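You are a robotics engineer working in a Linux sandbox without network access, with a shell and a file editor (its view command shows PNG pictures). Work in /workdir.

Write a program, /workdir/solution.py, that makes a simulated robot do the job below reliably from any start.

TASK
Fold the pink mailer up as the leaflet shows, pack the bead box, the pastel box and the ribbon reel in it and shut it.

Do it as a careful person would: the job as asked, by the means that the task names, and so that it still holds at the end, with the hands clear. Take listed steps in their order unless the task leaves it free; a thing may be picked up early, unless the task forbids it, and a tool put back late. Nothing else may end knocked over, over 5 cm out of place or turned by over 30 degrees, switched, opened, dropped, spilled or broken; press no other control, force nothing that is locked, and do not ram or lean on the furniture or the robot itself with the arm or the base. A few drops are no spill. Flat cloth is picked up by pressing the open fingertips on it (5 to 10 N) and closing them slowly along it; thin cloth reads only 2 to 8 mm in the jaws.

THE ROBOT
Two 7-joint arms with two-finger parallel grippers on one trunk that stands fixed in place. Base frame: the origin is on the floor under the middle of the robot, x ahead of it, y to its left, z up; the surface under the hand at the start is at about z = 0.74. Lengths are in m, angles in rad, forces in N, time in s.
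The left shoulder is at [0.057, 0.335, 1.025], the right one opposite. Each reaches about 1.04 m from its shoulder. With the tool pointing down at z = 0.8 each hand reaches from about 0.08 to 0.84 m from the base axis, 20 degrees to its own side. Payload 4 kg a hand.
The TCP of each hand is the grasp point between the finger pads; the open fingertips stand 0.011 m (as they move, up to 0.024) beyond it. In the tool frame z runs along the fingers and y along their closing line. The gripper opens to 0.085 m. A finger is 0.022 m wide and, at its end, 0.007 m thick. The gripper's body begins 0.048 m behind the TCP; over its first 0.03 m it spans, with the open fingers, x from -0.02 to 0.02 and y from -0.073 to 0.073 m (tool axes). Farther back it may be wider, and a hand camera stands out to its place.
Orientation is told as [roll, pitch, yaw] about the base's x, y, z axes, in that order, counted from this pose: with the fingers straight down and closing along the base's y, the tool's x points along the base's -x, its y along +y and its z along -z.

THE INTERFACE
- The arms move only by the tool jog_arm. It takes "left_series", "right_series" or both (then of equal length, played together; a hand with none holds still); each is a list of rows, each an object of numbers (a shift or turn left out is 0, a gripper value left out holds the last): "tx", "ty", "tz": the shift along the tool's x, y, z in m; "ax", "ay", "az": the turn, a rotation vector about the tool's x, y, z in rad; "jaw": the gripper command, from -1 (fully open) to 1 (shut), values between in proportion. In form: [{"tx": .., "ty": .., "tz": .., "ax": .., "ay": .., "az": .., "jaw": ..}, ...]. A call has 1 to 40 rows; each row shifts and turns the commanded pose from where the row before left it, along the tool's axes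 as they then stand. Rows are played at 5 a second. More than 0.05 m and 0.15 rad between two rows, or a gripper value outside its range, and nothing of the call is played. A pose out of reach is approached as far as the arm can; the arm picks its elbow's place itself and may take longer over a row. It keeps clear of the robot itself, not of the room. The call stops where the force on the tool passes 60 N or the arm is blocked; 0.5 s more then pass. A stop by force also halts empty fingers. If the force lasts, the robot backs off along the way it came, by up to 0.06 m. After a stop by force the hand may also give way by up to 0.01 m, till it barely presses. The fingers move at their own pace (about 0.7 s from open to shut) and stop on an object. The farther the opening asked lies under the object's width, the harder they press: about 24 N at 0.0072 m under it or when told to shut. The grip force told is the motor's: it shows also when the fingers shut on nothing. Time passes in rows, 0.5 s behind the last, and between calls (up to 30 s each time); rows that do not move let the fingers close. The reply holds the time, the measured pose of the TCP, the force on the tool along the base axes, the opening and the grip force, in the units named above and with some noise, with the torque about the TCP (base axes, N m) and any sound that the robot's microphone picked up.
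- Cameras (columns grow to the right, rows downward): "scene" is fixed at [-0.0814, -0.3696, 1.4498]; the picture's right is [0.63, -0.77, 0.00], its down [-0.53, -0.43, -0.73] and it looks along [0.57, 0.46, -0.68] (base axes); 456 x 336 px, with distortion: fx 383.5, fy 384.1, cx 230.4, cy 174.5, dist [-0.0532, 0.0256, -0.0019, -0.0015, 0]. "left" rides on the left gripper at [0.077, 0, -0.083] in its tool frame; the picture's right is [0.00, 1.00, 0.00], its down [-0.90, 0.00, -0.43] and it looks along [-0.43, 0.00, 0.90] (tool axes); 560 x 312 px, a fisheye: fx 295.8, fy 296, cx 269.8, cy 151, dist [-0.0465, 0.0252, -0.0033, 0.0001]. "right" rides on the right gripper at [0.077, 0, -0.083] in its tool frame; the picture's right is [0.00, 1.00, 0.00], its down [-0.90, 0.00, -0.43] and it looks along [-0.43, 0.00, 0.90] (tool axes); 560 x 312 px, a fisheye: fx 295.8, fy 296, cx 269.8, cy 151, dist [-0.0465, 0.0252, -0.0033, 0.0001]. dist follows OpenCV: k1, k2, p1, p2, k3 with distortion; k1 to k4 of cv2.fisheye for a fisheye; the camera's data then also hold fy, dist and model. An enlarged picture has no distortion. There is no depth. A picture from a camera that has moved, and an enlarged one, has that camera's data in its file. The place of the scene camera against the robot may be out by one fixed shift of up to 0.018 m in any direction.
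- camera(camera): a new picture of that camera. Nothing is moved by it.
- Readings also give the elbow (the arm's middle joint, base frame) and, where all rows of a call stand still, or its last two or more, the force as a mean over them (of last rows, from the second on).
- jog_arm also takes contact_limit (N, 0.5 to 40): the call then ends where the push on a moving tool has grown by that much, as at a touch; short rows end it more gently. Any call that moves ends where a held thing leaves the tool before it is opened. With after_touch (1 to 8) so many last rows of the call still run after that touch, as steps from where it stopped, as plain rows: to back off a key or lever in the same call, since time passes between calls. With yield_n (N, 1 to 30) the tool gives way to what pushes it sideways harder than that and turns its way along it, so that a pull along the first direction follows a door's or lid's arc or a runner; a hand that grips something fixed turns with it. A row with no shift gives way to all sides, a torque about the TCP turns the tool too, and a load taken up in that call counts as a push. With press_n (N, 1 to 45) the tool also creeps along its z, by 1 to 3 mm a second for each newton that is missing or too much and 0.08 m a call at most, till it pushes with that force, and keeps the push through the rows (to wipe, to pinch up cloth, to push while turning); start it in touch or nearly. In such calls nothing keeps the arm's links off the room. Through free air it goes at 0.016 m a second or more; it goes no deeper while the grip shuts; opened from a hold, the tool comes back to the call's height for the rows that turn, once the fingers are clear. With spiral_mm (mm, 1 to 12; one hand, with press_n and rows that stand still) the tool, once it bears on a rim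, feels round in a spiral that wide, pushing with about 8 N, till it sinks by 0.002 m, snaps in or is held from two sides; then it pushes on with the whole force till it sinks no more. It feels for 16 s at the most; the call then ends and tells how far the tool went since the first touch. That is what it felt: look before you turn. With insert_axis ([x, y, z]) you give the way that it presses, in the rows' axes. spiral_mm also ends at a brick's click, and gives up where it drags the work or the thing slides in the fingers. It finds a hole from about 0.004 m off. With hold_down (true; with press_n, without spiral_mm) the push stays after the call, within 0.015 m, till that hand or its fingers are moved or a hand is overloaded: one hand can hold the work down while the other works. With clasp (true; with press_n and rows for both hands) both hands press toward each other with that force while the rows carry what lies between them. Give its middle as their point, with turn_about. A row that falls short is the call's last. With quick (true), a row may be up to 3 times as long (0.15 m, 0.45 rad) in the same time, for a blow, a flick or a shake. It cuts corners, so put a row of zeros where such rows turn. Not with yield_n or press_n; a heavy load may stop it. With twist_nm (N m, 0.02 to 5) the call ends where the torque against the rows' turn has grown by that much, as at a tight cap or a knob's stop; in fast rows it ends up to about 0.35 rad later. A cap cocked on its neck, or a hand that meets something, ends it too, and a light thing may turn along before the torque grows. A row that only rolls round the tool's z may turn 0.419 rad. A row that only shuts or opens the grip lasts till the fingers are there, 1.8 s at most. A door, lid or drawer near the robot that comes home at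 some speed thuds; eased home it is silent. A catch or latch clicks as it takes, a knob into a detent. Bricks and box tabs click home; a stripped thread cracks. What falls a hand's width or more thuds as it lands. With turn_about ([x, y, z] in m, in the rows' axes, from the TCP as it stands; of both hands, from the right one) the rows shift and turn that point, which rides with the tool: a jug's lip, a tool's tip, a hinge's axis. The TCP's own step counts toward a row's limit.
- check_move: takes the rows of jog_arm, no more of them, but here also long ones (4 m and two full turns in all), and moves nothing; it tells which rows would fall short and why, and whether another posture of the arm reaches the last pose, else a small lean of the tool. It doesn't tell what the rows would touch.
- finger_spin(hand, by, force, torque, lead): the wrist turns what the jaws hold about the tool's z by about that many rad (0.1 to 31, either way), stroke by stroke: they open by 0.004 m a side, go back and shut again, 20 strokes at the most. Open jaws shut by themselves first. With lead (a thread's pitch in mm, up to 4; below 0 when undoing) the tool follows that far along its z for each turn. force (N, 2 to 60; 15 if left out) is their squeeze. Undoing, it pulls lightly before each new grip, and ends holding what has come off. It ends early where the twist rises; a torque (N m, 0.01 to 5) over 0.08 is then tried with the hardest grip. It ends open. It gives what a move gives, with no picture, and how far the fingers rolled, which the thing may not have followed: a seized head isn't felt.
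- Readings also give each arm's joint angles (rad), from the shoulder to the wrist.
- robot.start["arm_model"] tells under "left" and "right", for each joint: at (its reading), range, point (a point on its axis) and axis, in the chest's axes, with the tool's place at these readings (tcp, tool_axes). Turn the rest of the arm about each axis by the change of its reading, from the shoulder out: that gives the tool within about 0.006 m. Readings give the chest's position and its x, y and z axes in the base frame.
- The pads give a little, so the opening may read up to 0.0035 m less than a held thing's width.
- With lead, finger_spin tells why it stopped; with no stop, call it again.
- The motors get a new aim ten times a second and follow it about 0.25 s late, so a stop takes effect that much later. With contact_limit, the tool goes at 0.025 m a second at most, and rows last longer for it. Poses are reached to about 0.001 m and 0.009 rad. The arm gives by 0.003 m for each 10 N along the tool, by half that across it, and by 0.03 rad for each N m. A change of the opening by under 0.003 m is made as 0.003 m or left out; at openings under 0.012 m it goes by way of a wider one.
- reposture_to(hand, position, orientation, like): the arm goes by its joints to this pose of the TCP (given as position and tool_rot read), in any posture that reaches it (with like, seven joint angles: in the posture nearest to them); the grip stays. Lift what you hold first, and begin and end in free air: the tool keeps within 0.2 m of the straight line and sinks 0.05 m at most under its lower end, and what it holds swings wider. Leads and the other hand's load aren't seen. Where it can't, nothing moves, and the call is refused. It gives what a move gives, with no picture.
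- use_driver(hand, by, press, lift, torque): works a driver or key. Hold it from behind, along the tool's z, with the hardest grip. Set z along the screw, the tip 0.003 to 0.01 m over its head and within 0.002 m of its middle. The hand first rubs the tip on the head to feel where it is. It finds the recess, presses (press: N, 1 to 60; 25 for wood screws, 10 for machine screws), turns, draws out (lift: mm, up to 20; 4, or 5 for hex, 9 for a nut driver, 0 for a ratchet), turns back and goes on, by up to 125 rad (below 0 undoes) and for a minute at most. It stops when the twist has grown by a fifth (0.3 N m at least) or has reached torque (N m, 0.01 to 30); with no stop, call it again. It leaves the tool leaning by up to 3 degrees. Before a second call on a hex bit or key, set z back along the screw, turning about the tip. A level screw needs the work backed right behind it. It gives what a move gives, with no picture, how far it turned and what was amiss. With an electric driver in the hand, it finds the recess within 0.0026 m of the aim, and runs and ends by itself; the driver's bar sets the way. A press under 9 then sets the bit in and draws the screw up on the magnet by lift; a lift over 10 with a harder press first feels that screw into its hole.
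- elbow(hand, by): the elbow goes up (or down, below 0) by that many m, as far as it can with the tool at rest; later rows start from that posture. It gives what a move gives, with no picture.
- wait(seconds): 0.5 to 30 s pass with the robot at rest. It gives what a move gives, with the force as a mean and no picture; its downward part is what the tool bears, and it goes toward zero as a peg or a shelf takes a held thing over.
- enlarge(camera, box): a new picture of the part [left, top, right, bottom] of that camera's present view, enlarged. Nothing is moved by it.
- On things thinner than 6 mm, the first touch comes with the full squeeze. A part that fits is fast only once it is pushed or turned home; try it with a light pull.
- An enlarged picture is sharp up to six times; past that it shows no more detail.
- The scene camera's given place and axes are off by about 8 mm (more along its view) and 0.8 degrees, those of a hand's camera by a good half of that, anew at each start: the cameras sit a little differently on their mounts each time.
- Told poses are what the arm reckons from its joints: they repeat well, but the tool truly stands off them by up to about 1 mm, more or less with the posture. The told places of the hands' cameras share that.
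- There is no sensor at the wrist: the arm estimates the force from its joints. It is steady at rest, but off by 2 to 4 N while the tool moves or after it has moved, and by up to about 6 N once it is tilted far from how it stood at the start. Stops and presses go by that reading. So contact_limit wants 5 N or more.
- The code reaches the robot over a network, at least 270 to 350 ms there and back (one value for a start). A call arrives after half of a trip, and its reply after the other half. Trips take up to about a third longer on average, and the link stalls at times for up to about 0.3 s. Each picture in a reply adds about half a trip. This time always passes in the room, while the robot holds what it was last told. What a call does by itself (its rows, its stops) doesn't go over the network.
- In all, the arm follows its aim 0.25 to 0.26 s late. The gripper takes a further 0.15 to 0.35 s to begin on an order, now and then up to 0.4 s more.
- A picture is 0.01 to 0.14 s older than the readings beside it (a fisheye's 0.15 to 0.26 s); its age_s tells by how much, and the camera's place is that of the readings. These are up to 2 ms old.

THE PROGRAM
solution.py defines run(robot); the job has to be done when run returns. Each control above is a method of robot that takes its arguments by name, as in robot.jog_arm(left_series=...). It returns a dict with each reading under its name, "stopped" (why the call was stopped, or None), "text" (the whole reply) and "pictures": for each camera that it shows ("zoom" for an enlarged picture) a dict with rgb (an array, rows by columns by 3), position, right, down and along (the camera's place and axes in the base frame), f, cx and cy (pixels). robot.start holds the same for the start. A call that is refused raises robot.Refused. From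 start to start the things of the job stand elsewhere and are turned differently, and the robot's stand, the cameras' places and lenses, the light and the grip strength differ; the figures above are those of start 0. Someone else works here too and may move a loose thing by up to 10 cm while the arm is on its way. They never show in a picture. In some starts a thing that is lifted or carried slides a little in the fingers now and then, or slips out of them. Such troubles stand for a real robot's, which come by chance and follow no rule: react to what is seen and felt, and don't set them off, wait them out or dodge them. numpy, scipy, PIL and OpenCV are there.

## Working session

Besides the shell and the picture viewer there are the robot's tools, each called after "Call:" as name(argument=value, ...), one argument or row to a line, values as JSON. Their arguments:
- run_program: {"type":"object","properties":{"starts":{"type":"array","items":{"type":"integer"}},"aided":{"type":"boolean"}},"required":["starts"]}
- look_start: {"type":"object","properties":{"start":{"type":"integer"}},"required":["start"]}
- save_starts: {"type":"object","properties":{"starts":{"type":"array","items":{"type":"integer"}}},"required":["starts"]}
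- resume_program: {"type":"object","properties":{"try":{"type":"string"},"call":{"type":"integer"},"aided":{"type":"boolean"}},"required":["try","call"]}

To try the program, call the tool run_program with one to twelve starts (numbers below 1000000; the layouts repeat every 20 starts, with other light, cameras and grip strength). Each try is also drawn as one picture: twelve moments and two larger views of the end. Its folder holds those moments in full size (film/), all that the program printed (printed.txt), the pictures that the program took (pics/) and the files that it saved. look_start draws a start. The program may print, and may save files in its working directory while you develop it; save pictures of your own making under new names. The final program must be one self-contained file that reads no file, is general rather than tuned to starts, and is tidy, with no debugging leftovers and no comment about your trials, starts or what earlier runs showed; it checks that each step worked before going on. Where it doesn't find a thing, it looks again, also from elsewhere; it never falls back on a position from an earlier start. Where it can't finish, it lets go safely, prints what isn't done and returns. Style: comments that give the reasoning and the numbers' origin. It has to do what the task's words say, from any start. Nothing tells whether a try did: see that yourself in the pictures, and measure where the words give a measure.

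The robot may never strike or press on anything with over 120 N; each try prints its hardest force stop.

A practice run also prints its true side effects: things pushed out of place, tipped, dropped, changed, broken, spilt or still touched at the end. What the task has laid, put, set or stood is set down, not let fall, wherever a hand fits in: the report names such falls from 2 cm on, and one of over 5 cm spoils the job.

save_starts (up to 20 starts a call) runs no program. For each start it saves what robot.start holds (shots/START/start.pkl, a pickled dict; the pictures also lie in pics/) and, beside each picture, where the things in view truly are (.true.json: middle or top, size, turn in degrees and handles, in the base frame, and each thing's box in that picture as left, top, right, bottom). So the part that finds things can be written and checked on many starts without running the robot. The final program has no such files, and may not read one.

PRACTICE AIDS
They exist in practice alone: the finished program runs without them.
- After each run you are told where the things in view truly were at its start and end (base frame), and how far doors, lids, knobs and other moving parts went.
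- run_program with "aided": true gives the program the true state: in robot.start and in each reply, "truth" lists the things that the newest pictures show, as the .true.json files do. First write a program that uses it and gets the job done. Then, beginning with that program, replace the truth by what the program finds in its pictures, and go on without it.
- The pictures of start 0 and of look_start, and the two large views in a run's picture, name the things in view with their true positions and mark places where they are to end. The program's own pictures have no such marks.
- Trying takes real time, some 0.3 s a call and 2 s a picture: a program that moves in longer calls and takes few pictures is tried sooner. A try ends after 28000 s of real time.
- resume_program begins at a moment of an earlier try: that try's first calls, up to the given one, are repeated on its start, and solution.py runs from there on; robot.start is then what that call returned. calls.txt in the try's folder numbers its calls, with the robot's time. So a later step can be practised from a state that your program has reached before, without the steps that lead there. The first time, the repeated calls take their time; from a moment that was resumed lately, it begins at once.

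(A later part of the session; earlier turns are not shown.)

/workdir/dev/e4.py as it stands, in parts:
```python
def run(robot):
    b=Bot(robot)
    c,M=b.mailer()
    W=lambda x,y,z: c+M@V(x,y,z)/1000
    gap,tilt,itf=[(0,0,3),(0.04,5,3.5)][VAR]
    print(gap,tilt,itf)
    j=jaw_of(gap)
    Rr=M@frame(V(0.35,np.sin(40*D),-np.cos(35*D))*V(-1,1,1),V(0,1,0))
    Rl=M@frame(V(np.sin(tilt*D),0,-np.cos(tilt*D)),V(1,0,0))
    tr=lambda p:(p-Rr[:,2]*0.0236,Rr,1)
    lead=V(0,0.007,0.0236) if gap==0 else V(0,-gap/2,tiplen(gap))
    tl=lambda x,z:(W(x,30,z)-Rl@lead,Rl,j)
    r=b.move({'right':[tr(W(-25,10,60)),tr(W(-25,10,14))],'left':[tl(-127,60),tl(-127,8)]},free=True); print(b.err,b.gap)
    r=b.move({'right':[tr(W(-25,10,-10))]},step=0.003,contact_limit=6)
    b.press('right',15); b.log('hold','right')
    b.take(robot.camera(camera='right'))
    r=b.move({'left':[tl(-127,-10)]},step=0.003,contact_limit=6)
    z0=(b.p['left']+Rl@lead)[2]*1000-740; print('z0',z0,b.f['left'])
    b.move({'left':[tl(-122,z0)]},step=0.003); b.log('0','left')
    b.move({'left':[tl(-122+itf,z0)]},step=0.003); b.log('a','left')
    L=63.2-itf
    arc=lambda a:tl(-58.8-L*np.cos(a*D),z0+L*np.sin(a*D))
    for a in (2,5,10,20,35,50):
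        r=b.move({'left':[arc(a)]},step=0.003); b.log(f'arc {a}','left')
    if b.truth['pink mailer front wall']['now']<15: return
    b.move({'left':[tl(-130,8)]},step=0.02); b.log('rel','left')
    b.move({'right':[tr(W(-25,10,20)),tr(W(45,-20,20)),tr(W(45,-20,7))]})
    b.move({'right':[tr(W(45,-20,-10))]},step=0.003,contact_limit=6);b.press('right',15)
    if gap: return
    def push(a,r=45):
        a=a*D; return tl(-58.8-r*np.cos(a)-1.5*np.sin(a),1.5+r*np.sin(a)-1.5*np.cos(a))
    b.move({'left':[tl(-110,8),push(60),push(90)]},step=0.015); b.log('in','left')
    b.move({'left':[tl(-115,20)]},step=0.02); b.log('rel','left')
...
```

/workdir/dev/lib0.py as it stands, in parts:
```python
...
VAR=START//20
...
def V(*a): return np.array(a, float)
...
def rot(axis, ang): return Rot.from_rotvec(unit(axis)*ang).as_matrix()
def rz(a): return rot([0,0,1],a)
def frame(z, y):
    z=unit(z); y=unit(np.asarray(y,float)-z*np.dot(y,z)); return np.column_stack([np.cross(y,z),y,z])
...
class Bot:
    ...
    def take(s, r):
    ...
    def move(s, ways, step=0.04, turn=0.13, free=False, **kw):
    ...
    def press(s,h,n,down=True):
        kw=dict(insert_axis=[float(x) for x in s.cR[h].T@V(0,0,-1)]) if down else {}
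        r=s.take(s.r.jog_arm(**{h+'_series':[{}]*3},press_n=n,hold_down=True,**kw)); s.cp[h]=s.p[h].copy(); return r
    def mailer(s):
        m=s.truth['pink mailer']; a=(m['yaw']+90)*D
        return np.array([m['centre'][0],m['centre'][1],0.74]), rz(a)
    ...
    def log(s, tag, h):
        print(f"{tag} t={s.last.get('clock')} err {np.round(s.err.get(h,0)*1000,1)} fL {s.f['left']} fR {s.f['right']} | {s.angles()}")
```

Call:
run_program(
  starts=[11,31],
  aided=true,
)

```text
start 11: the program ran to its end; ended at 20 s after 13 calls; force stops 0; side effects: order box is still touched; picture: runs/011_start11/film.png
truly, at the start (base frame, m): pink mailer middle [0.406, 0.041, 0.741], turned -82.0 degrees; bead box middle [0.427, -0.313, 0.749], turned 42.0 degrees; pink mailer inside top [0.41, 0.041, 0.743], turned -82.0 degrees; pastel box middle [0.556, 0.334, 0.748], turned -3.0 degrees; ribbon reel middle [0.589, -0.267, 0.749], turned 51.0 degrees; pink mailer left back ear middle [0.479, 0.168, 0.741], turned to 0.0 degrees (shut 90.0, open 0.0); pink mailer left lid wing middle [0.57, 0.169, 0.741], turned to 0.0 degrees (shut 90.0, open 0.0); pink mailer left outer wall middle [0.389, 0.165, 0.741], turned to -0.0 degrees (shut 90.0, open 0.0); pink mailer left wall top middle [0.385, 0.199, 0.741], turned to 0.0 degrees (shut 90.0, open 0.0); pink mailer left inner wall middle [0.38, 0.233, 0.741], turned to 0.0 degrees (shut 90.0, open 0.0); pink mailer back wall middle [0.495, 0.053, 0.741], turned to -0.0 degrees (shut 90.0, open 0.0); pink mailer lid middle [0.584, 0.064, 0.741], turned to -0.0 degrees (shut 90.0, open 0.0); pink mailer tuck flap middle [0.668, 0.076, 0.741], turned to -0.0 degrees (shut 90.0, open 0.0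); pink mailer right inner wall middle [0.431, -0.152, 0.741], turned to 0.0 degrees (shut 90.0, open 0.0); pink mailer left front ear middle [0.302, 0.144, 0.741], turned to -0.0 degrees (shut 90.0, open 0.0); pink mailer right wall top middle [0.427, -0.118, 0.741], turned to 0.0 degrees (shut 90.0, open 0.0)
truly, at the end (base frame, m): pink mailer middle [0.406, 0.041, 0.741], turned -83.0 degrees; bead box middle [0.427, -0.313, 0.749], turned 42.0 degrees; pink mailer inside top [0.41, 0.042, 0.743], turned -83.0 degrees; pastel box middle [0.556, 0.334, 0.748], turned -3.0 degrees; ribbon reel middle [0.589, -0.267, 0.749], turned 51.0 degrees; pink mailer front wall middle [0.317, 0.029, 0.742], turned to 0.4 degrees (shut 90.0, open 0.0); pink mailer back wall middle [0.496, 0.053, 0.741], turned to -0.0 degrees (shut 90.0, open 0.0); pink mailer left front ear middle [0.302, 0.145, 0.742], turned to 0.0 degrees (shut 90.0, open 0.0); pink mailer right outer wall middle [0.422, -0.083, 0.742], turned to 0.0 degrees (shut 90.0, open 0.0); pink mailer left outer wall middle [0.39, 0.165, 0.741], turned to 0.0 degrees (shut 90.0, open 0.0); pink mailer right front ear middle [0.333, -0.086, 0.742], turned to 0.0 degrees (shut 90.0, open 0.0); pink mailer right back ear middle [0.509, -0.063, 0.741], turned to 0.0 degrees (shut 90.0, open 0.0); pink mailer right wall top middle [0.427, -0.117, 0.742], turned to -0.0 degrees (shut 90.0, open 0.0); pink mailer left back ear middle [0.479, 0.168, 0.741], turned to 0.0 degrees (shut 90.0, open 0.0); pink mailer left wall top middle [0.385, 0.2, 0.742], turned to -0.0 degrees (shut 90.0, open 0.0); pink mailer right inner wall middle [0.431, -0.151, 0.742], turned to -0.0 degrees (shut 90.0, open 0.0)
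truly, parts that move: pink mailer left back ear turns from 90 (shut) to 0 (open) degrees: 0 at the start, 0 to 0 on the way, 0 at the end; pink mailer left lid wing turns from 90 (shut) to 0 (open) degrees: 0 at the start, 0 to 0 on the way, 0 at the end; pink mailer left outer wall turns from 90 (shut) to 0 (open) degrees: -0 at the start, -0 to -0 on the way, 0 at the end; pink mailer left wall top turns from 90 (shut) to 0 (open) degrees: 0 at the start, 0 to 0 on the way, -0 at the end; pink mailer left inner wall turns from 90 (shut) to 0 (open) degrees: 0 at the start, 0 to 0 on the way, 0 at the end; pink mailer back wall turns from 90 (shut) to 0 (open) degrees: -0 at the start, -0 to -0 on the way, -0 at the end; pink mailer lid turns from 90 (shut) to 0 (open) degrees: -0 at the start, -0 to -0 on the way, -0 at the end; pink mailer tuck flap turns from 90 (shut) to 0 (open) degrees: -0 at the start, -0 to -0 on the way, -0 at the end
0 0 3
{'right': array([-0.001 ,  0.001 , -0.0004]), 'left': array([-0.0006,  0.0004, -0.0005])} {'left': 0.0, 'right': 0.0}
hold t=6.4 err [-0.3  0.4 19.3] fL [1.5 0.8 2.1] fR [-1.7 -2.1 13.6] | M 406,41,0 y8 t0 | 
z0 0.10000000000013642 [-0.5  1.3  2.9]
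0 t=9.9 err [0.4 0.3 0.4] fL [-0.1 -0.3  2.8] fR [-1.6 -2.2 15.8] | M 406,41,0 y8 t0 | 
a t=10.8 err [-1.6  0.3  0.5] fL [-3.2 -1.3  2.7] fR [-1.6 -2.2 15.6] | M 406,41,0 y8 t0 | 
arc 2 t=11.8 err [-1.4  0.5 -0. ] fL [-2.9 -1.1  1.4] fR [-1.3 -2.  15.6] | M 406,41,0 y7 t0 | FW1.5
arc 5 t=13.0 err [-1.5  0.5 -0.4] fL [-3.  -0.2  0.2] fR [-1.4 -1.8 15.6] | M 406,41,0 y7 t0 | FW3.9
arc 10 t=14.2 err [0.3 0.8 0.5] fL [ 0.5 -0.6  2.1] fR [-1.3 -1.9 15.6] | M 406,41,0 y7 t0 | 
arc 20 t=15.8 err [-0.1  0.6 -0.2] fL [1.  1.3 2.6] fR [-1.2 -2.  15.6] | M 406,41,0 y7 t0 | 
arc 35 t=17.7 err [ 0.7  1.  -0. ] fL [ 0.1 -0.4  0.9] fR [-1.3 -1.8 15.4] | M 406,41,0 y7 t0 | 
arc 50 t=19.7 err [ 0.8  0.5 -0. ] fL [0.9 0.8 2.5] fR [-1.2 -1.8 15.5] | M 406,41,0 y7 t0 |

start 31: the program ran to its end; ended at 21 s after 13 calls; force stops 0; side effects: order box is still touched; picture: runs/011_start31/film.png
truly, at the start (base frame, m): pink mailer middle [0.406, 0.041, 0.741], turned -82.0 degrees; bead box middle [0.427, -0.313, 0.749], turned 42.0 degrees; pink mailer inside top [0.41, 0.041, 0.743], turned -82.0 degrees; pastel box middle [0.556, 0.334, 0.748], turned -3.0 degrees; ribbon reel middle [0.589, -0.267, 0.749], turned 51.0 degrees; pink mailer left back ear middle [0.479, 0.168, 0.741], turned to 0.0 degrees (shut 90.0, open 0.0); pink mailer left lid wing middle [0.57, 0.169, 0.741], turned to 0.0 degrees (shut 90.0, open 0.0); pink mailer left wall top middle [0.385, 0.199, 0.741], turned to 0.0 degrees (shut 90.0, open 0.0); pink mailer left inner wall middle [0.38, 0.233, 0.741], turned to 0.0 degrees (shut 90.0, open 0.0); pink mailer left outer wall middle [0.389, 0.165, 0.741], turned to -0.0 degrees (shut 90.0, open 0.0); pink mailer right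 inner wall middle [0.431, -0.152, 0.741], turned to 0.0 degrees (shut 90.0, open 0.0); pink mailer right wall top middle [0.427, -0.118, 0.741], turned to 0.0 degrees (shut 90.0, open 0.0); pink mailer back wall middle [0.495, 0.053, 0.741], turned to -0.0 degrees (shut 90.0, open 0.0); pink mailer right back ear middle [0.509, -0.063, 0.741], turned to 0.0 degrees (shut 90.0, open 0.0); pink mailer right outer wall middle [0.422, -0.083, 0.741], turned to -0.0 degrees (shut 90.0, open 0.0); pink mailer lid middle [0.584, 0.064, 0.741], turned to -0.0 degrees (shut 90.0, open 0.0)
truly, at the end (base frame, m): pink mailer middle [0.407, 0.041, 0.741], turned -83.0 degrees; bead box middle [0.427, -0.313, 0.749], turned 42.0 degrees; pink mailer inside top [0.411, 0.042, 0.743], turned -83.0 degrees; pastel box middle [0.556, 0.334, 0.748], turned -3.0 degrees; ribbon reel middle [0.589, -0.267, 0.749], turned 51.0 degrees; pink mailer front wall middle [0.318, 0.03, 0.742], turned to 0.5 degrees (shut 90.0, open 0.0); pink mailer back wall middle [0.497, 0.053, 0.741], turned to -0.0 degrees (shut 90.0, open 0.0); pink mailer left front ear middle [0.304, 0.145, 0.742], turned to 0.0 degrees (shut 90.0, open 0.0); pink mailer right outer wall middle [0.423, -0.083, 0.742], turned to 0.2 degrees (shut 90.0, open 0.0); pink mailer left outer wall middle [0.391, 0.165, 0.741], turned to 0.0 degrees (shut 90.0, open 0.0); pink mailer right front ear middle [0.334, -0.086, 0.742], turned to 0.0 degrees (shut 90.0, open 0.0); pink mailer right back ear middle [0.511, -0.063, 0.742], turned to 0.0 degrees (shut 90.0, open 0.0); pink mailer right wall top middle [0.428, -0.117, 0.742], turned to -0.0 degrees (shut 90.0, open 0.0); pink mailer left back ear middle [0.481, 0.168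, 0.742], turned to 0.0 degrees (shut 90.0, open 0.0); pink mailer left wall top middle [0.387, 0.2, 0.742], turned to -0.0 degrees (shut 90.0, open 0.0); pink mailer right inner wall middle [0.432, -0.151, 0.742], turned to -0.0 degrees (shut 90.0, open 0.0)
truly, parts that move: pink mailer left back ear turns from 90 (shut) to 0 (open) degrees: 0 at the start, 0 to 0 on the way, 0 at the end; pink mailer left lid wing turns from 90 (shut) to 0 (open) degrees: 0 at the start, 0 to 0 on the way, 0 at the end; pink mailer left wall top turns from 90 (shut) to 0 (open) degrees: 0 at the start, 0 to 0 on the way, -0 at the end; pink mailer left inner wall turns from 90 (shut) to 0 (open) degrees: 0 at the start, 0 to 0 on the way, 0 at the end; pink mailer left outer wall turns from 90 (shut) to 0 (open) degrees: -0 at the start, -0 to -0 on the way, 0 at the end; pink mailer right inner wall turns from 90 (shut) to 0 (open) degrees: 0 at the start, 0 to 0 on the way, -0 at the end; pink mailer right wall top turns from 90 (shut) to 0 (open) degrees: 0 at the start, 0 to 0 on the way, -0 at the end; pink mailer back wall turns from 90 (shut) to 0 (open) degrees: -0 at the start, -0 to -0 on the way, -0 at the end
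0.04 5 3.5
{'right': array([-0.0006,  0.0002, -0.0004]), 'left': array([-0.0004,  0.0004, -0.0001])} {'left': 0.0403, 'right': 0.0}
hold t=6.7 err [-0.5 -0.2 19.5] fL [-1.5  0.9  0.3] fR [-1.3 -2.1 13.3] | M 406,41,0 y8 t0 | 
z0 0.6150944865170231 [-1.2  1.8  1.1]
0 t=10.2 err [-0.1  0.7  0.4] fL [-1.7  1.2  0.4] fR [-1.6 -2.7 15.7] | M 406,41,0 y8 t0 | 
a t=11.5 err [-2.1  0.6  0.5] fL [-6.6  0.7  0.9] fR [-0.8 -2.5 15.4] | M 406,41,0 y7 t0 | 
arc 2 t=12.6 err [-1.9  0.7  0.2] fL [-5.   0.4 -0.5] fR [-0.8 -2.3 15.4] | M 406,41,0 y7 t0 | FW1.6
arc 5 t=13.8 err [-1.8  0.8 -0.9] fL [-4.6 -0.1 -1.6] fR [-0.7 -2.2 15.3] | M 407,41,0 y7 t0 | FW3.7
arc 10 t=15.2 err [1.  0.3 0.1] fL [-1.8  1.5 -0.8] fR [-0.2 -2.3 15.3] | M 407,41,0 y7 t0 | FW0.5
arc 20 t=16.8 err [0.8 0.7 0.1] fL [-0.8  0.7 -0.4] fR [-0.3 -2.3 15.1] | M 407,41,0 y7 t0 | FW0.5
arc 35 t=18.9 err [0.7 0.7 0.3] fL [-0.9  0.1 -0.4] fR [-0.3 -2.3 15.1] | M 407,41,0 y7 t0 | FW0.5
arc 50 t=20.9 err [0.6 0.8 0.9] fL [-1.1  1.7  0.6] fR [-0.3 -2.3 15. ] | M 407,41,0 y7 t0 | FW0.5
```

```bash
cd /workdir
python3 - <<'EOF'
s=open('dev/e4.py').read()
s=s.replace("(0,0,3),(0.04,5,3.5)","(0,0,5),(0,0,0)")
a=s.index("    b.move({'left':[tl(-122,z0)]}"); e=s.index("    if b.truth['pink mailer front wall']")
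s=s[:a]+"""    if VAR==0:
        b.move({'left':[tl(-122+itf,z0-0.3)]},step=0.003); b.log('a','left')
        for a,k in ((3,5.5),(6,6.5),(10,7),(20,7),(35,6),(50,5)):
            L=63.2-k
            r=b.move({'left':[tl(-58.8-L*np.cos(a*D),z0+L*np.sin(a*D))]},step=0.003); b.log(f'arc {a}','left')
    else:
        ax=[float(x) for x in Rl.T@M[:,0]]
        b.move({'left':[tl(-122,z0-0.3)]},step=0.003); b.log('a','left')
        for dz in (0,3,4,6,10,10):
            b.move({'left':[(b.cp['left']+V(0,0,dz/3000*(i+1)),Rl,j) for i in range(3)]},press_n=8,insert_axis=ax); b.log(f'up {dz}','left'); print(M.T@(b.p['left']+Rl@lead-c)*1000)
            if b.truth['pink mailer front wall']['now']>35: break
"""+s[e:]
s=s.replace("W(-25,10,","W(-25,20,").replace("b.press('right',15)","b.press('right',20)")
open('dev/e4.py','w').write(s)
EOF
cat dev/lib0.py dev/e4.py > solution.py
```

```text
(no output)
```

Call:
run_program(
  starts=[11,31],
  aided=true,
)

```text
start 11: the program ran to its end; ended at 19 s after 12 calls; force stops 0; side effects: order box is still touched; picture: runs/012_start11/film.png
truly, at the start (base frame, m): pink mailer middle [0.406, 0.041, 0.741], turned -82.0 degrees; bead box middle [0.427, -0.313, 0.749], turned 42.0 degrees; pink mailer inside top [0.41, 0.041, 0.743], turned -82.0 degrees; pastel box middle [0.556, 0.334, 0.748], turned -3.0 degrees; ribbon reel middle [0.589, -0.267, 0.749], turned 51.0 degrees; pink mailer left back ear middle [0.479, 0.168, 0.741], turned to 0.0 degrees (shut 90.0, open 0.0); pink mailer left lid wing middle [0.57, 0.169, 0.741], turned to 0.0 degrees (shut 90.0, open 0.0); pink mailer left outer wall middle [0.389, 0.165, 0.741], turned to -0.0 degrees (shut 90.0, open 0.0); pink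 mailer left wall top middle [0.385, 0.199, 0.741], turned to 0.0 degrees (shut 90.0, open 0.0); pink mailer left inner wall middle [0.38, 0.233, 0.741], turned to 0.0 degrees (shut 90.0, open 0.0); pink mailer back wall middle [0.495, 0.053, 0.741], turned to -0.0 degrees (shut 90.0, open 0.0); pink mailer lid middle [0.584, 0.064, 0.741], turned to -0.0 degrees (shut 90.0, open 0.0); pink mailer tuck flap middle [0.668, 0.076, 0.741], turned to -0.0 degrees (shut 90.0, open 0.0); pink mailer right inner wall middle [0.431, -0.152, 0.741], turned to 0.0 degrees (shut 90.0, open 0.0); pink mailer left front ear middle [0.302, 0.144, 0.741], turned to -0.0 degrees (shut 90.0, open 0.0); pink mailer right wall top middle [0.427, -0.118, 0.741], turned to 0.0 degrees (shut 90.0, open 0.0)
truly, at the end (base frame, m): pink mailer middle [0.408, 0.042, 0.741], turned -83.0 degrees; bead box middle [0.427, -0.313, 0.749], turned 42.0 degrees; pink mailer inside top [0.412, 0.042, 0.743], turned -83.0 degrees; pastel box middle [0.556, 0.334, 0.748], turned -3.0 degrees; ribbon reel middle [0.589, -0.267, 0.749], turned 51.0 degrees; pink mailer front wall middle [0.319, 0.03, 0.742], turned to 0.0 degrees (shut 90.0, open 0.0); pink mailer back wall middle [0.498, 0.053, 0.741], turned to -0.0 degrees (shut 90.0, open 0.0); pink mailer left front ear middle [0.305, 0.146, 0.742], turned to 0.0 degrees (shut 90.0, open 0.0); pink mailer left outer wall middle [0.393, 0.166, 0.741], turned to 0.0 degrees (shut 90.0, open 0.0); pink mailer right outer wall middle [0.424, -0.082, 0.742], turned to 0.4 degrees (shut 90.0, open 0.0); pink mailer right front ear middle [0.334, -0.085, 0.742], turned to 0.0 degrees (shut 90.0, open 0.0); pink mailer left back ear middle [0.482,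 0.168, 0.742], turned to 0.0 degrees (shut 90.0, open 0.0); pink mailer left wall top middle [0.388, 0.2, 0.742], turned to -0.0 degrees (shut 90.0, open 0.0); pink mailer right back ear middle [0.511, -0.063, 0.741], turned to 0.0 degrees (shut 90.0, open 0.0); pink mailer right wall top middle [0.428, -0.117, 0.742], turned to -0.0 degrees (shut 90.0, open 0.0); pink mailer left inner wall middle [0.384, 0.234, 0.742], turned to -0.0 degrees (shut 90.0, open 0.0)
truly, parts that move: pink mailer left back ear turns from 90 (shut) to 0 (open) degrees: 0 at the start, 0 to 0 on the way, 0 at the end; pink mailer left lid wing turns from 90 (shut) to 0 (open) degrees: 0 at the start, 0 to 0 on the way, 0 at the end; pink mailer left outer wall turns from 90 (shut) to 0 (open) degrees: -0 at the start, -0 to -0 on the way, 0 at the end; pink mailer left wall top turns from 90 (shut) to 0 (open) degrees: 0 at the start, 0 to 0 on the way, -0 at the end; pink mailer left inner wall turns from 90 (shut) to 0 (open) degrees: 0 at the start, 0 to 0 on the way, -0 at the end; pink mailer back wall turns from 90 (shut) to 0 (open) degrees: -0 at the start, -0 to -0 on the way, -0 at the end; pink mailer lid turns from 90 (shut) to 0 (open) degrees: -0 at the start, -0 to -0 on the way, -0 at the end; pink mailer tuck flap turns from 90 (shut) to 0 (open) degrees: -0 at the start, -0 to -0 on the way, -0 at the end
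0 0 5
{'right': array([-0.0013,  0.0008,  0.    ]), 'left': array([-0.0005, -0.0002, -0.0009])} {'left': 0.0, 'right': 0.0}
hold t=6.6 err [-0.   0.4 19.5] fL [1.3 1.1 2. ] fR [-2.7 -4.2 20.2] | M 406,41,0 y8 t0 | 
z0 0.5 [-0.8  1.6  2.5]
a t=10.3 err [-3.2 -0.9  0.1] fL [-6.3 -0.5  5.8] fR [-2.  -3.4 19.3] | M 406,41,0 y8 t0 | 
arc 3 t=11.5 err [-2.6 -0.  -1.4] fL [-5.9 -0.6  2.4] fR [-1.1 -2.7 19.4] | M 407,41,0 y7 t0 | FW1.4
arc 6 t=12.8 err [-2.9  0.3 -1.3] fL [-6.2 -0.8  2.4] fR [-0.5 -2.1 19.2] | M 407,41,0 y7 t0 | FW4.0
arc 10 t=13.9 err [-3.   0.5 -1.6] fL [-6.2 -0.6  1.2] fR [-0.4 -1.9 18.9] | M 408,42,0 y7 t0 | FW7.1
arc 20 t=15.5 err [-0.6  0.7  0.1] fL [0.3 1.6 2.2] fR [-0.3 -2.  18.8] | M 408,42,0 y7 t0 | 
arc 35 t=17.3 err [ 0.1  0.5 -0.1] fL [-0.3 -0.4  0.5] fR [-0.2 -1.8 18.9] | M 408,42,0 y7 t0 | 
arc 50 t=19.3 err [ 0.3  0.6 -0.2] fL [-0.2  1.8  2.7] fR [-0.1 -1.8 18.6] | M 408,42,0 y7 t0 |

start 31: the program ran to its end; ended at 19 s after 12 calls; force stops 0; side effects: order box is still touched; picture: runs/012_start31/film.png
truly, at the start (base frame, m): pink mailer middle [0.406, 0.041, 0.741], turned -82.0 degrees; bead box middle [0.427, -0.313, 0.749], turned 42.0 degrees; pink mailer inside top [0.41, 0.041, 0.743], turned -82.0 degrees; pastel box middle [0.556, 0.334, 0.748], turned -3.0 degrees; ribbon reel middle [0.589, -0.267, 0.749], turned 51.0 degrees; pink mailer left back ear middle [0.479, 0.168, 0.741], turned to 0.0 degrees (shut 90.0, open 0.0); pink mailer left lid wing middle [0.57, 0.169, 0.741], turned to 0.0 degrees (shut 90.0, open 0.0); pink mailer left wall top middle [0.385, 0.199, 0.741], turned to 0.0 degrees (shut 90.0, open 0.0); pink mailer left inner wall middle [0.38, 0.233, 0.741], turned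 to 0.0 degrees (shut 90.0, open 0.0); pink mailer left outer wall middle [0.389, 0.165, 0.741], turned to -0.0 degrees (shut 90.0, open 0.0); pink mailer right inner wall middle [0.431, -0.152, 0.741], turned to 0.0 degrees (shut 90.0, open 0.0); pink mailer right wall top middle [0.427, -0.118, 0.741], turned to 0.0 degrees (shut 90.0, open 0.0); pink mailer back wall middle [0.495, 0.053, 0.741], turned to -0.0 degrees (shut 90.0, open 0.0); pink mailer right back ear middle [0.509, -0.063, 0.741], turned to 0.0 degrees (shut 90.0, open 0.0); pink mailer right outer wall middle [0.422, -0.083, 0.741], turned to -0.0 degrees (shut 90.0, open 0.0); pink mailer lid middle [0.584, 0.064, 0.741], turned to -0.0 degrees (shut 90.0, open 0.0)
truly, at the end (base frame, m): pink mailer middle [0.408, 0.041, 0.741], turned -83.0 degrees; bead box middle [0.427, -0.313, 0.749], turned 42.0 degrees; pink mailer inside top [0.411, 0.042, 0.743], turned -83.0 degrees; pastel box middle [0.556, 0.334, 0.748], turned -3.0 degrees; ribbon reel middle [0.589, -0.267, 0.749], turned 51.0 degrees; pink mailer front wall middle [0.318, 0.03, 0.741], turned to 0.0 degrees (shut 90.0, open 0.0); pink mailer left front ear middle [0.304, 0.145, 0.742], turned to 0.0 degrees (shut 90.0, open 0.0); pink mailer back wall middle [0.497, 0.053, 0.741], turned to 0.0 degrees (shut 90.0, open 0.0); pink mailer left outer wall middle [0.392, 0.165, 0.741], turned to 0.0 degrees (shut 90.0, open 0.0); pink mailer right outer wall middle [0.423, -0.083, 0.742], turned to 0.3 degrees (shut 90.0, open 0.0); pink mailer right front ear middle [0.334, -0.085, 0.742], turned to 0.0 degrees (shut 90.0, open 0.0); pink mailer left back ear middle [0.481, 0.168, 0.742], turned to 0.0 degrees (shut 90.0,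 open 0.0); pink mailer left wall top middle [0.387, 0.2, 0.742], turned to -0.0 degrees (shut 90.0, open 0.0); pink mailer right back ear middle [0.511, -0.062, 0.742], turned to 0.0 degrees (shut 90.0, open 0.0); pink mailer right wall top middle [0.428, -0.117, 0.742], turned to -0.0 degrees (shut 90.0, open 0.0); pink mailer left inner wall middle [0.383, 0.234, 0.742], turned to -0.0 degrees (shut 90.0, open 0.0)
truly, parts that move: pink mailer left back ear turns from 90 (shut) to 0 (open) degrees: 0 at the start, 0 to 0 on the way, 0 at the end; pink mailer left lid wing turns from 90 (shut) to 0 (open) degrees: 0 at the start, 0 to 0 on the way, 0 at the end; pink mailer left wall top turns from 90 (shut) to 0 (open) degrees: 0 at the start, 0 to 0 on the way, -0 at the end; pink mailer left inner wall turns from 90 (shut) to 0 (open) degrees: 0 at the start, 0 to 0 on the way, -0 at the end; pink mailer left outer wall turns from 90 (shut) to 0 (open) degrees: -0 at the start, -0 to -0 on the way, 0 at the end; pink mailer right inner wall turns from 90 (shut) to 0 (open) degrees: 0 at the start, 0 to 0 on the way, 0 at the end; pink mailer right wall top turns from 90 (shut) to 0 (open) degrees: 0 at the start, 0 to 0 on the way, -0 at the end; pink mailer back wall turns from 90 (shut) to 0 (open) degrees: -0 at the start, -0 to -0 on the way, 0 at the end
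0 0 0
{'right': array([-0.0006,  0.0002, -0.0004]), 'left': array([-0.0002,  0.0005, -0.0004])} {'left': 0.0, 'right': 0.0}
hold t=6.7 err [-0.4 -0.1 19.5] fL [-1.4  0.7  0.9] fR [-2.3 -3.9 19.6] | M 406,41,0 y8 t0 | 
z0 0.20000000000004547 [-1.7  1.4  0.3]
a t=10.3 err [0.2 0.5 0.4] fL [-2.1  0.3  2.3] fR [-2.1 -3.9 19.8] | M 406,41,0 y8 t0 | 
up 0 t=11.7 err [2.  1.1 0.6] fL [-6.9  0.9  1. ] fR [-1.5 -3.5 19.6] | M 406,41,0 y7 t0 | 
[-119.8405   30.853     0.5   ]
up 3 t=13.2 err [ 0.6  0.6 -1.4] fL [-6.9  0.4 -1.6] fR [-1.  -3.1 19.2] | M 407,41,0 y7 t0 | FW1.6
[-119.1628   31.3637    2.1   ]
up 4 t=14.7 err [ 0.6  0.  -0.5] fL [-6.9  0.2 -1.5] fR [-0.7 -2.9 19.2] | M 407,41,0 y7 t0 | FW4.6
[-118.5687   31.2802    5.6   ]
up 6 t=16.1 err [ 0.8  0.2 -0.2] fL [-6.3 -0.1 -2.3] fR [-0.5 -2.9 19.2] | M 407,41,0 y7 t0 | FW10.2
[-117.7486   31.3669   11.4   ]
up 10 t=17.7 err [ 6.4 -0.5  1.4] fL [0.4 0.3 0.2] fR [-0.5 -2.9 19.3] | M 408,41,0 y7 t0 | 
[-111.4805   29.9811   22.8   ]
up 10 t=19.1 err [9.7 1.3 0. ] fL [-0.7  1.1 -0.6] fR [-0.5 -2.9 19.2] | M 408,41,0 y7 t0 | 
[-101.694    29.9184   32.8   ]
```

```bash
cd /workdir
cat > dev/e5.py <<'EOF'
def run(robot):
    b=Bot(robot)
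    c,M=b.mailer()
    W=lambda x,y,z: c+M@V(x,y,z)/1000
    Rr=M@frame(V(-0.35,np.sin(40*D),-np.cos(35*D)),V(0,1,0))
    tr=lambda p:(p-Rr[:,2]*0.0236,Rr,1)
    lead=V(0,0.007,0.0236)
    def hold(x,y,n=20):
        b.move({'right':[tr(W(x,y,-10))]},step=0.003,contact_limit=6);b.press('right',n)
    if VAR<2:
        def tl(x,z,tilt=0,roll=0,yaw=0,pt=0):
            R=M@rz(yaw*D)@rot([1,0,0],roll*D)@frame(V(np.sin(tilt*D),0,-np.cos(tilt*D)),V(1,0,0))
            # pt: place along the tip edge (mm, mailer +Y) that is put at x,z
            return (W(x,30+pt,z)-R@(lead+V(-pt/1000,0,0)),R,1)
        y0=12 if VAR==0 else 0
        r=b.move({'right':[tr(W(-25,20,60)),tr(W(-25,20,14))],'left':[tl(-130,60,yaw=y0),tl(-130,8,yaw=y0)]},free=True)
        hold(-25,20)
        b.take(robot.camera(camera='right'))
        if VAR==0:
            # yaw + : the -Y end leads
            b.move({'left':[tl(-127,-10,yaw=12,pt=-9)]},step=0.003,contact_limit=6)
            z0=(b.p['left'][2]-0.0236)*1000-740; print(z0)
            b.move({'left':[tl(-118,z0,yaw=12,pt=-9)]},step=0.003); b.log('a','left')
            b.move({'left':[tl(-117.5,z0+6,yaw=12,roll=-15,pt=-9)]},step=0.003,turn=0.08); b.log('roll','left')
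            b.move({'left':[tl(-117.5,z0+6,yaw=0,roll=-15,pt=-9)]},step=0.003,turn=0.08); b.log('flat','left')
            b.move({'left':[tl(-117,z0+2.5,yaw=-10,roll=-15,tilt=8,pt=9)]},step=0.003,turn=0.08); b.log('yaw','left')
            b.move({'left':[tl(-114,z0+7,yaw=-10,roll=-10,tilt=25,pt=9)]},step=0.003,turn=0.08); b.log('tilt','left')
        else:
            b.move({'left':[tl(-130,-6,tilt=25)]},step=0.01); b.log('a','left')
            b.move({'left':[tl(-119,-6,tilt=25)]},step=0.005); b.log('a','left')
            b.move({'left':[tl(-116,2,tilt=25)]},step=0.003); b.log('a','left')
        def push(a,r=45,tilt=25):
            a=a*D; return tl(-58.8-r*np.cos(a)-1.5*np.sin(a),1.5+r*np.sin(a)-1.5*np.cos(a),tilt=tilt)
        b.move({'left':[tl(-108,11,tilt=25)]},step=0.004); b.log('in','left')
        b.move({'left':[push(45)]},step=0.006); b.log('in','left')
        if b.truth['pink mailer front wall']['now']<15: return
        b.move({'left':[tl(-122,9,tilt=25)]},step=0.01); b.log('rel','left')
        b.move({'left':[push(45)]},step=0.01)
        b.move({'right':[tr(W(-25,20,20)),tr(W(45,10,20)),tr(W(45,10,10))]})
        hold(45,10)
        b.move({'left':[push(60),push(75),push(90)]},step=0.015); b.log('in','left')
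        b.move({'left':[tl(-115,20,tilt=25)]},step=0.02); b.log('rel','left')
        for a in (120,150,165):
            b.move({'left':[push(90)]+[push(x) for x in range(105,a+1,15)]},step=0.02); b.log(f'in {a}','left')
            b.move({'left':[push(x) for x in range(a-15,89,-15)]+[tl(-100,40,tilt=25)]},step=0.02); b.log('rel','left')
        b.take(robot.wait(seconds=4)); b.log('wait','left')
    else:
        X=0 if VAR==2 else -85
        def tl(y,z,tilt=0):
            R=M@frame(V(0,-np.sin(tilt*D),-np.cos(tilt*D)),V(0,1,0))
            return (W(X,y,z)-R@V(0,-0.007,0.0236),R,1)
        e=222.5 if VAR==2 else 144
        hx,hy=(0,70) if VAR==2 else (-85,60)
        r=b.move({'right':[tr(W(hx,hy,60)),tr(W(hx,hy,14))],'left':[tl(e+6,60),tl(e+6,8)]},free=True)
        hold(hx,hy)
        b.take(robot.camera(camera='right'))
        b.move({'left':[tl(e+6,-10)]},step=0.003,contact_limit=6)
        z0=(b.p['left'][2]-0.0236)*1000-740; print(z0)
        b.move({'left':[tl(e,z0)]},step=0.003)
        ax=[float(x) for x in b.cR['left'].T@(-M[:,1])]
        for dz in (0,6,10,10,10,10,10):
            b.move({'left':[(b.cp['left']+V(0,0,dz/4000*(i+1)),b.cR['left'],1) for i in range(4)]},press_n=6,insert_axis=ax); b.log(f'up {dz}','left'); print(M.T@(b.p['left']+b.R['left']@V(0,-0.007,0.0236)-c)*1000)
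        b.move({'left':[tl(e+20,60)]}); b.log('rel','left')
EOF
cat dev/lib0.py dev/e5.py > solution.py
```

```text
(no output)
```

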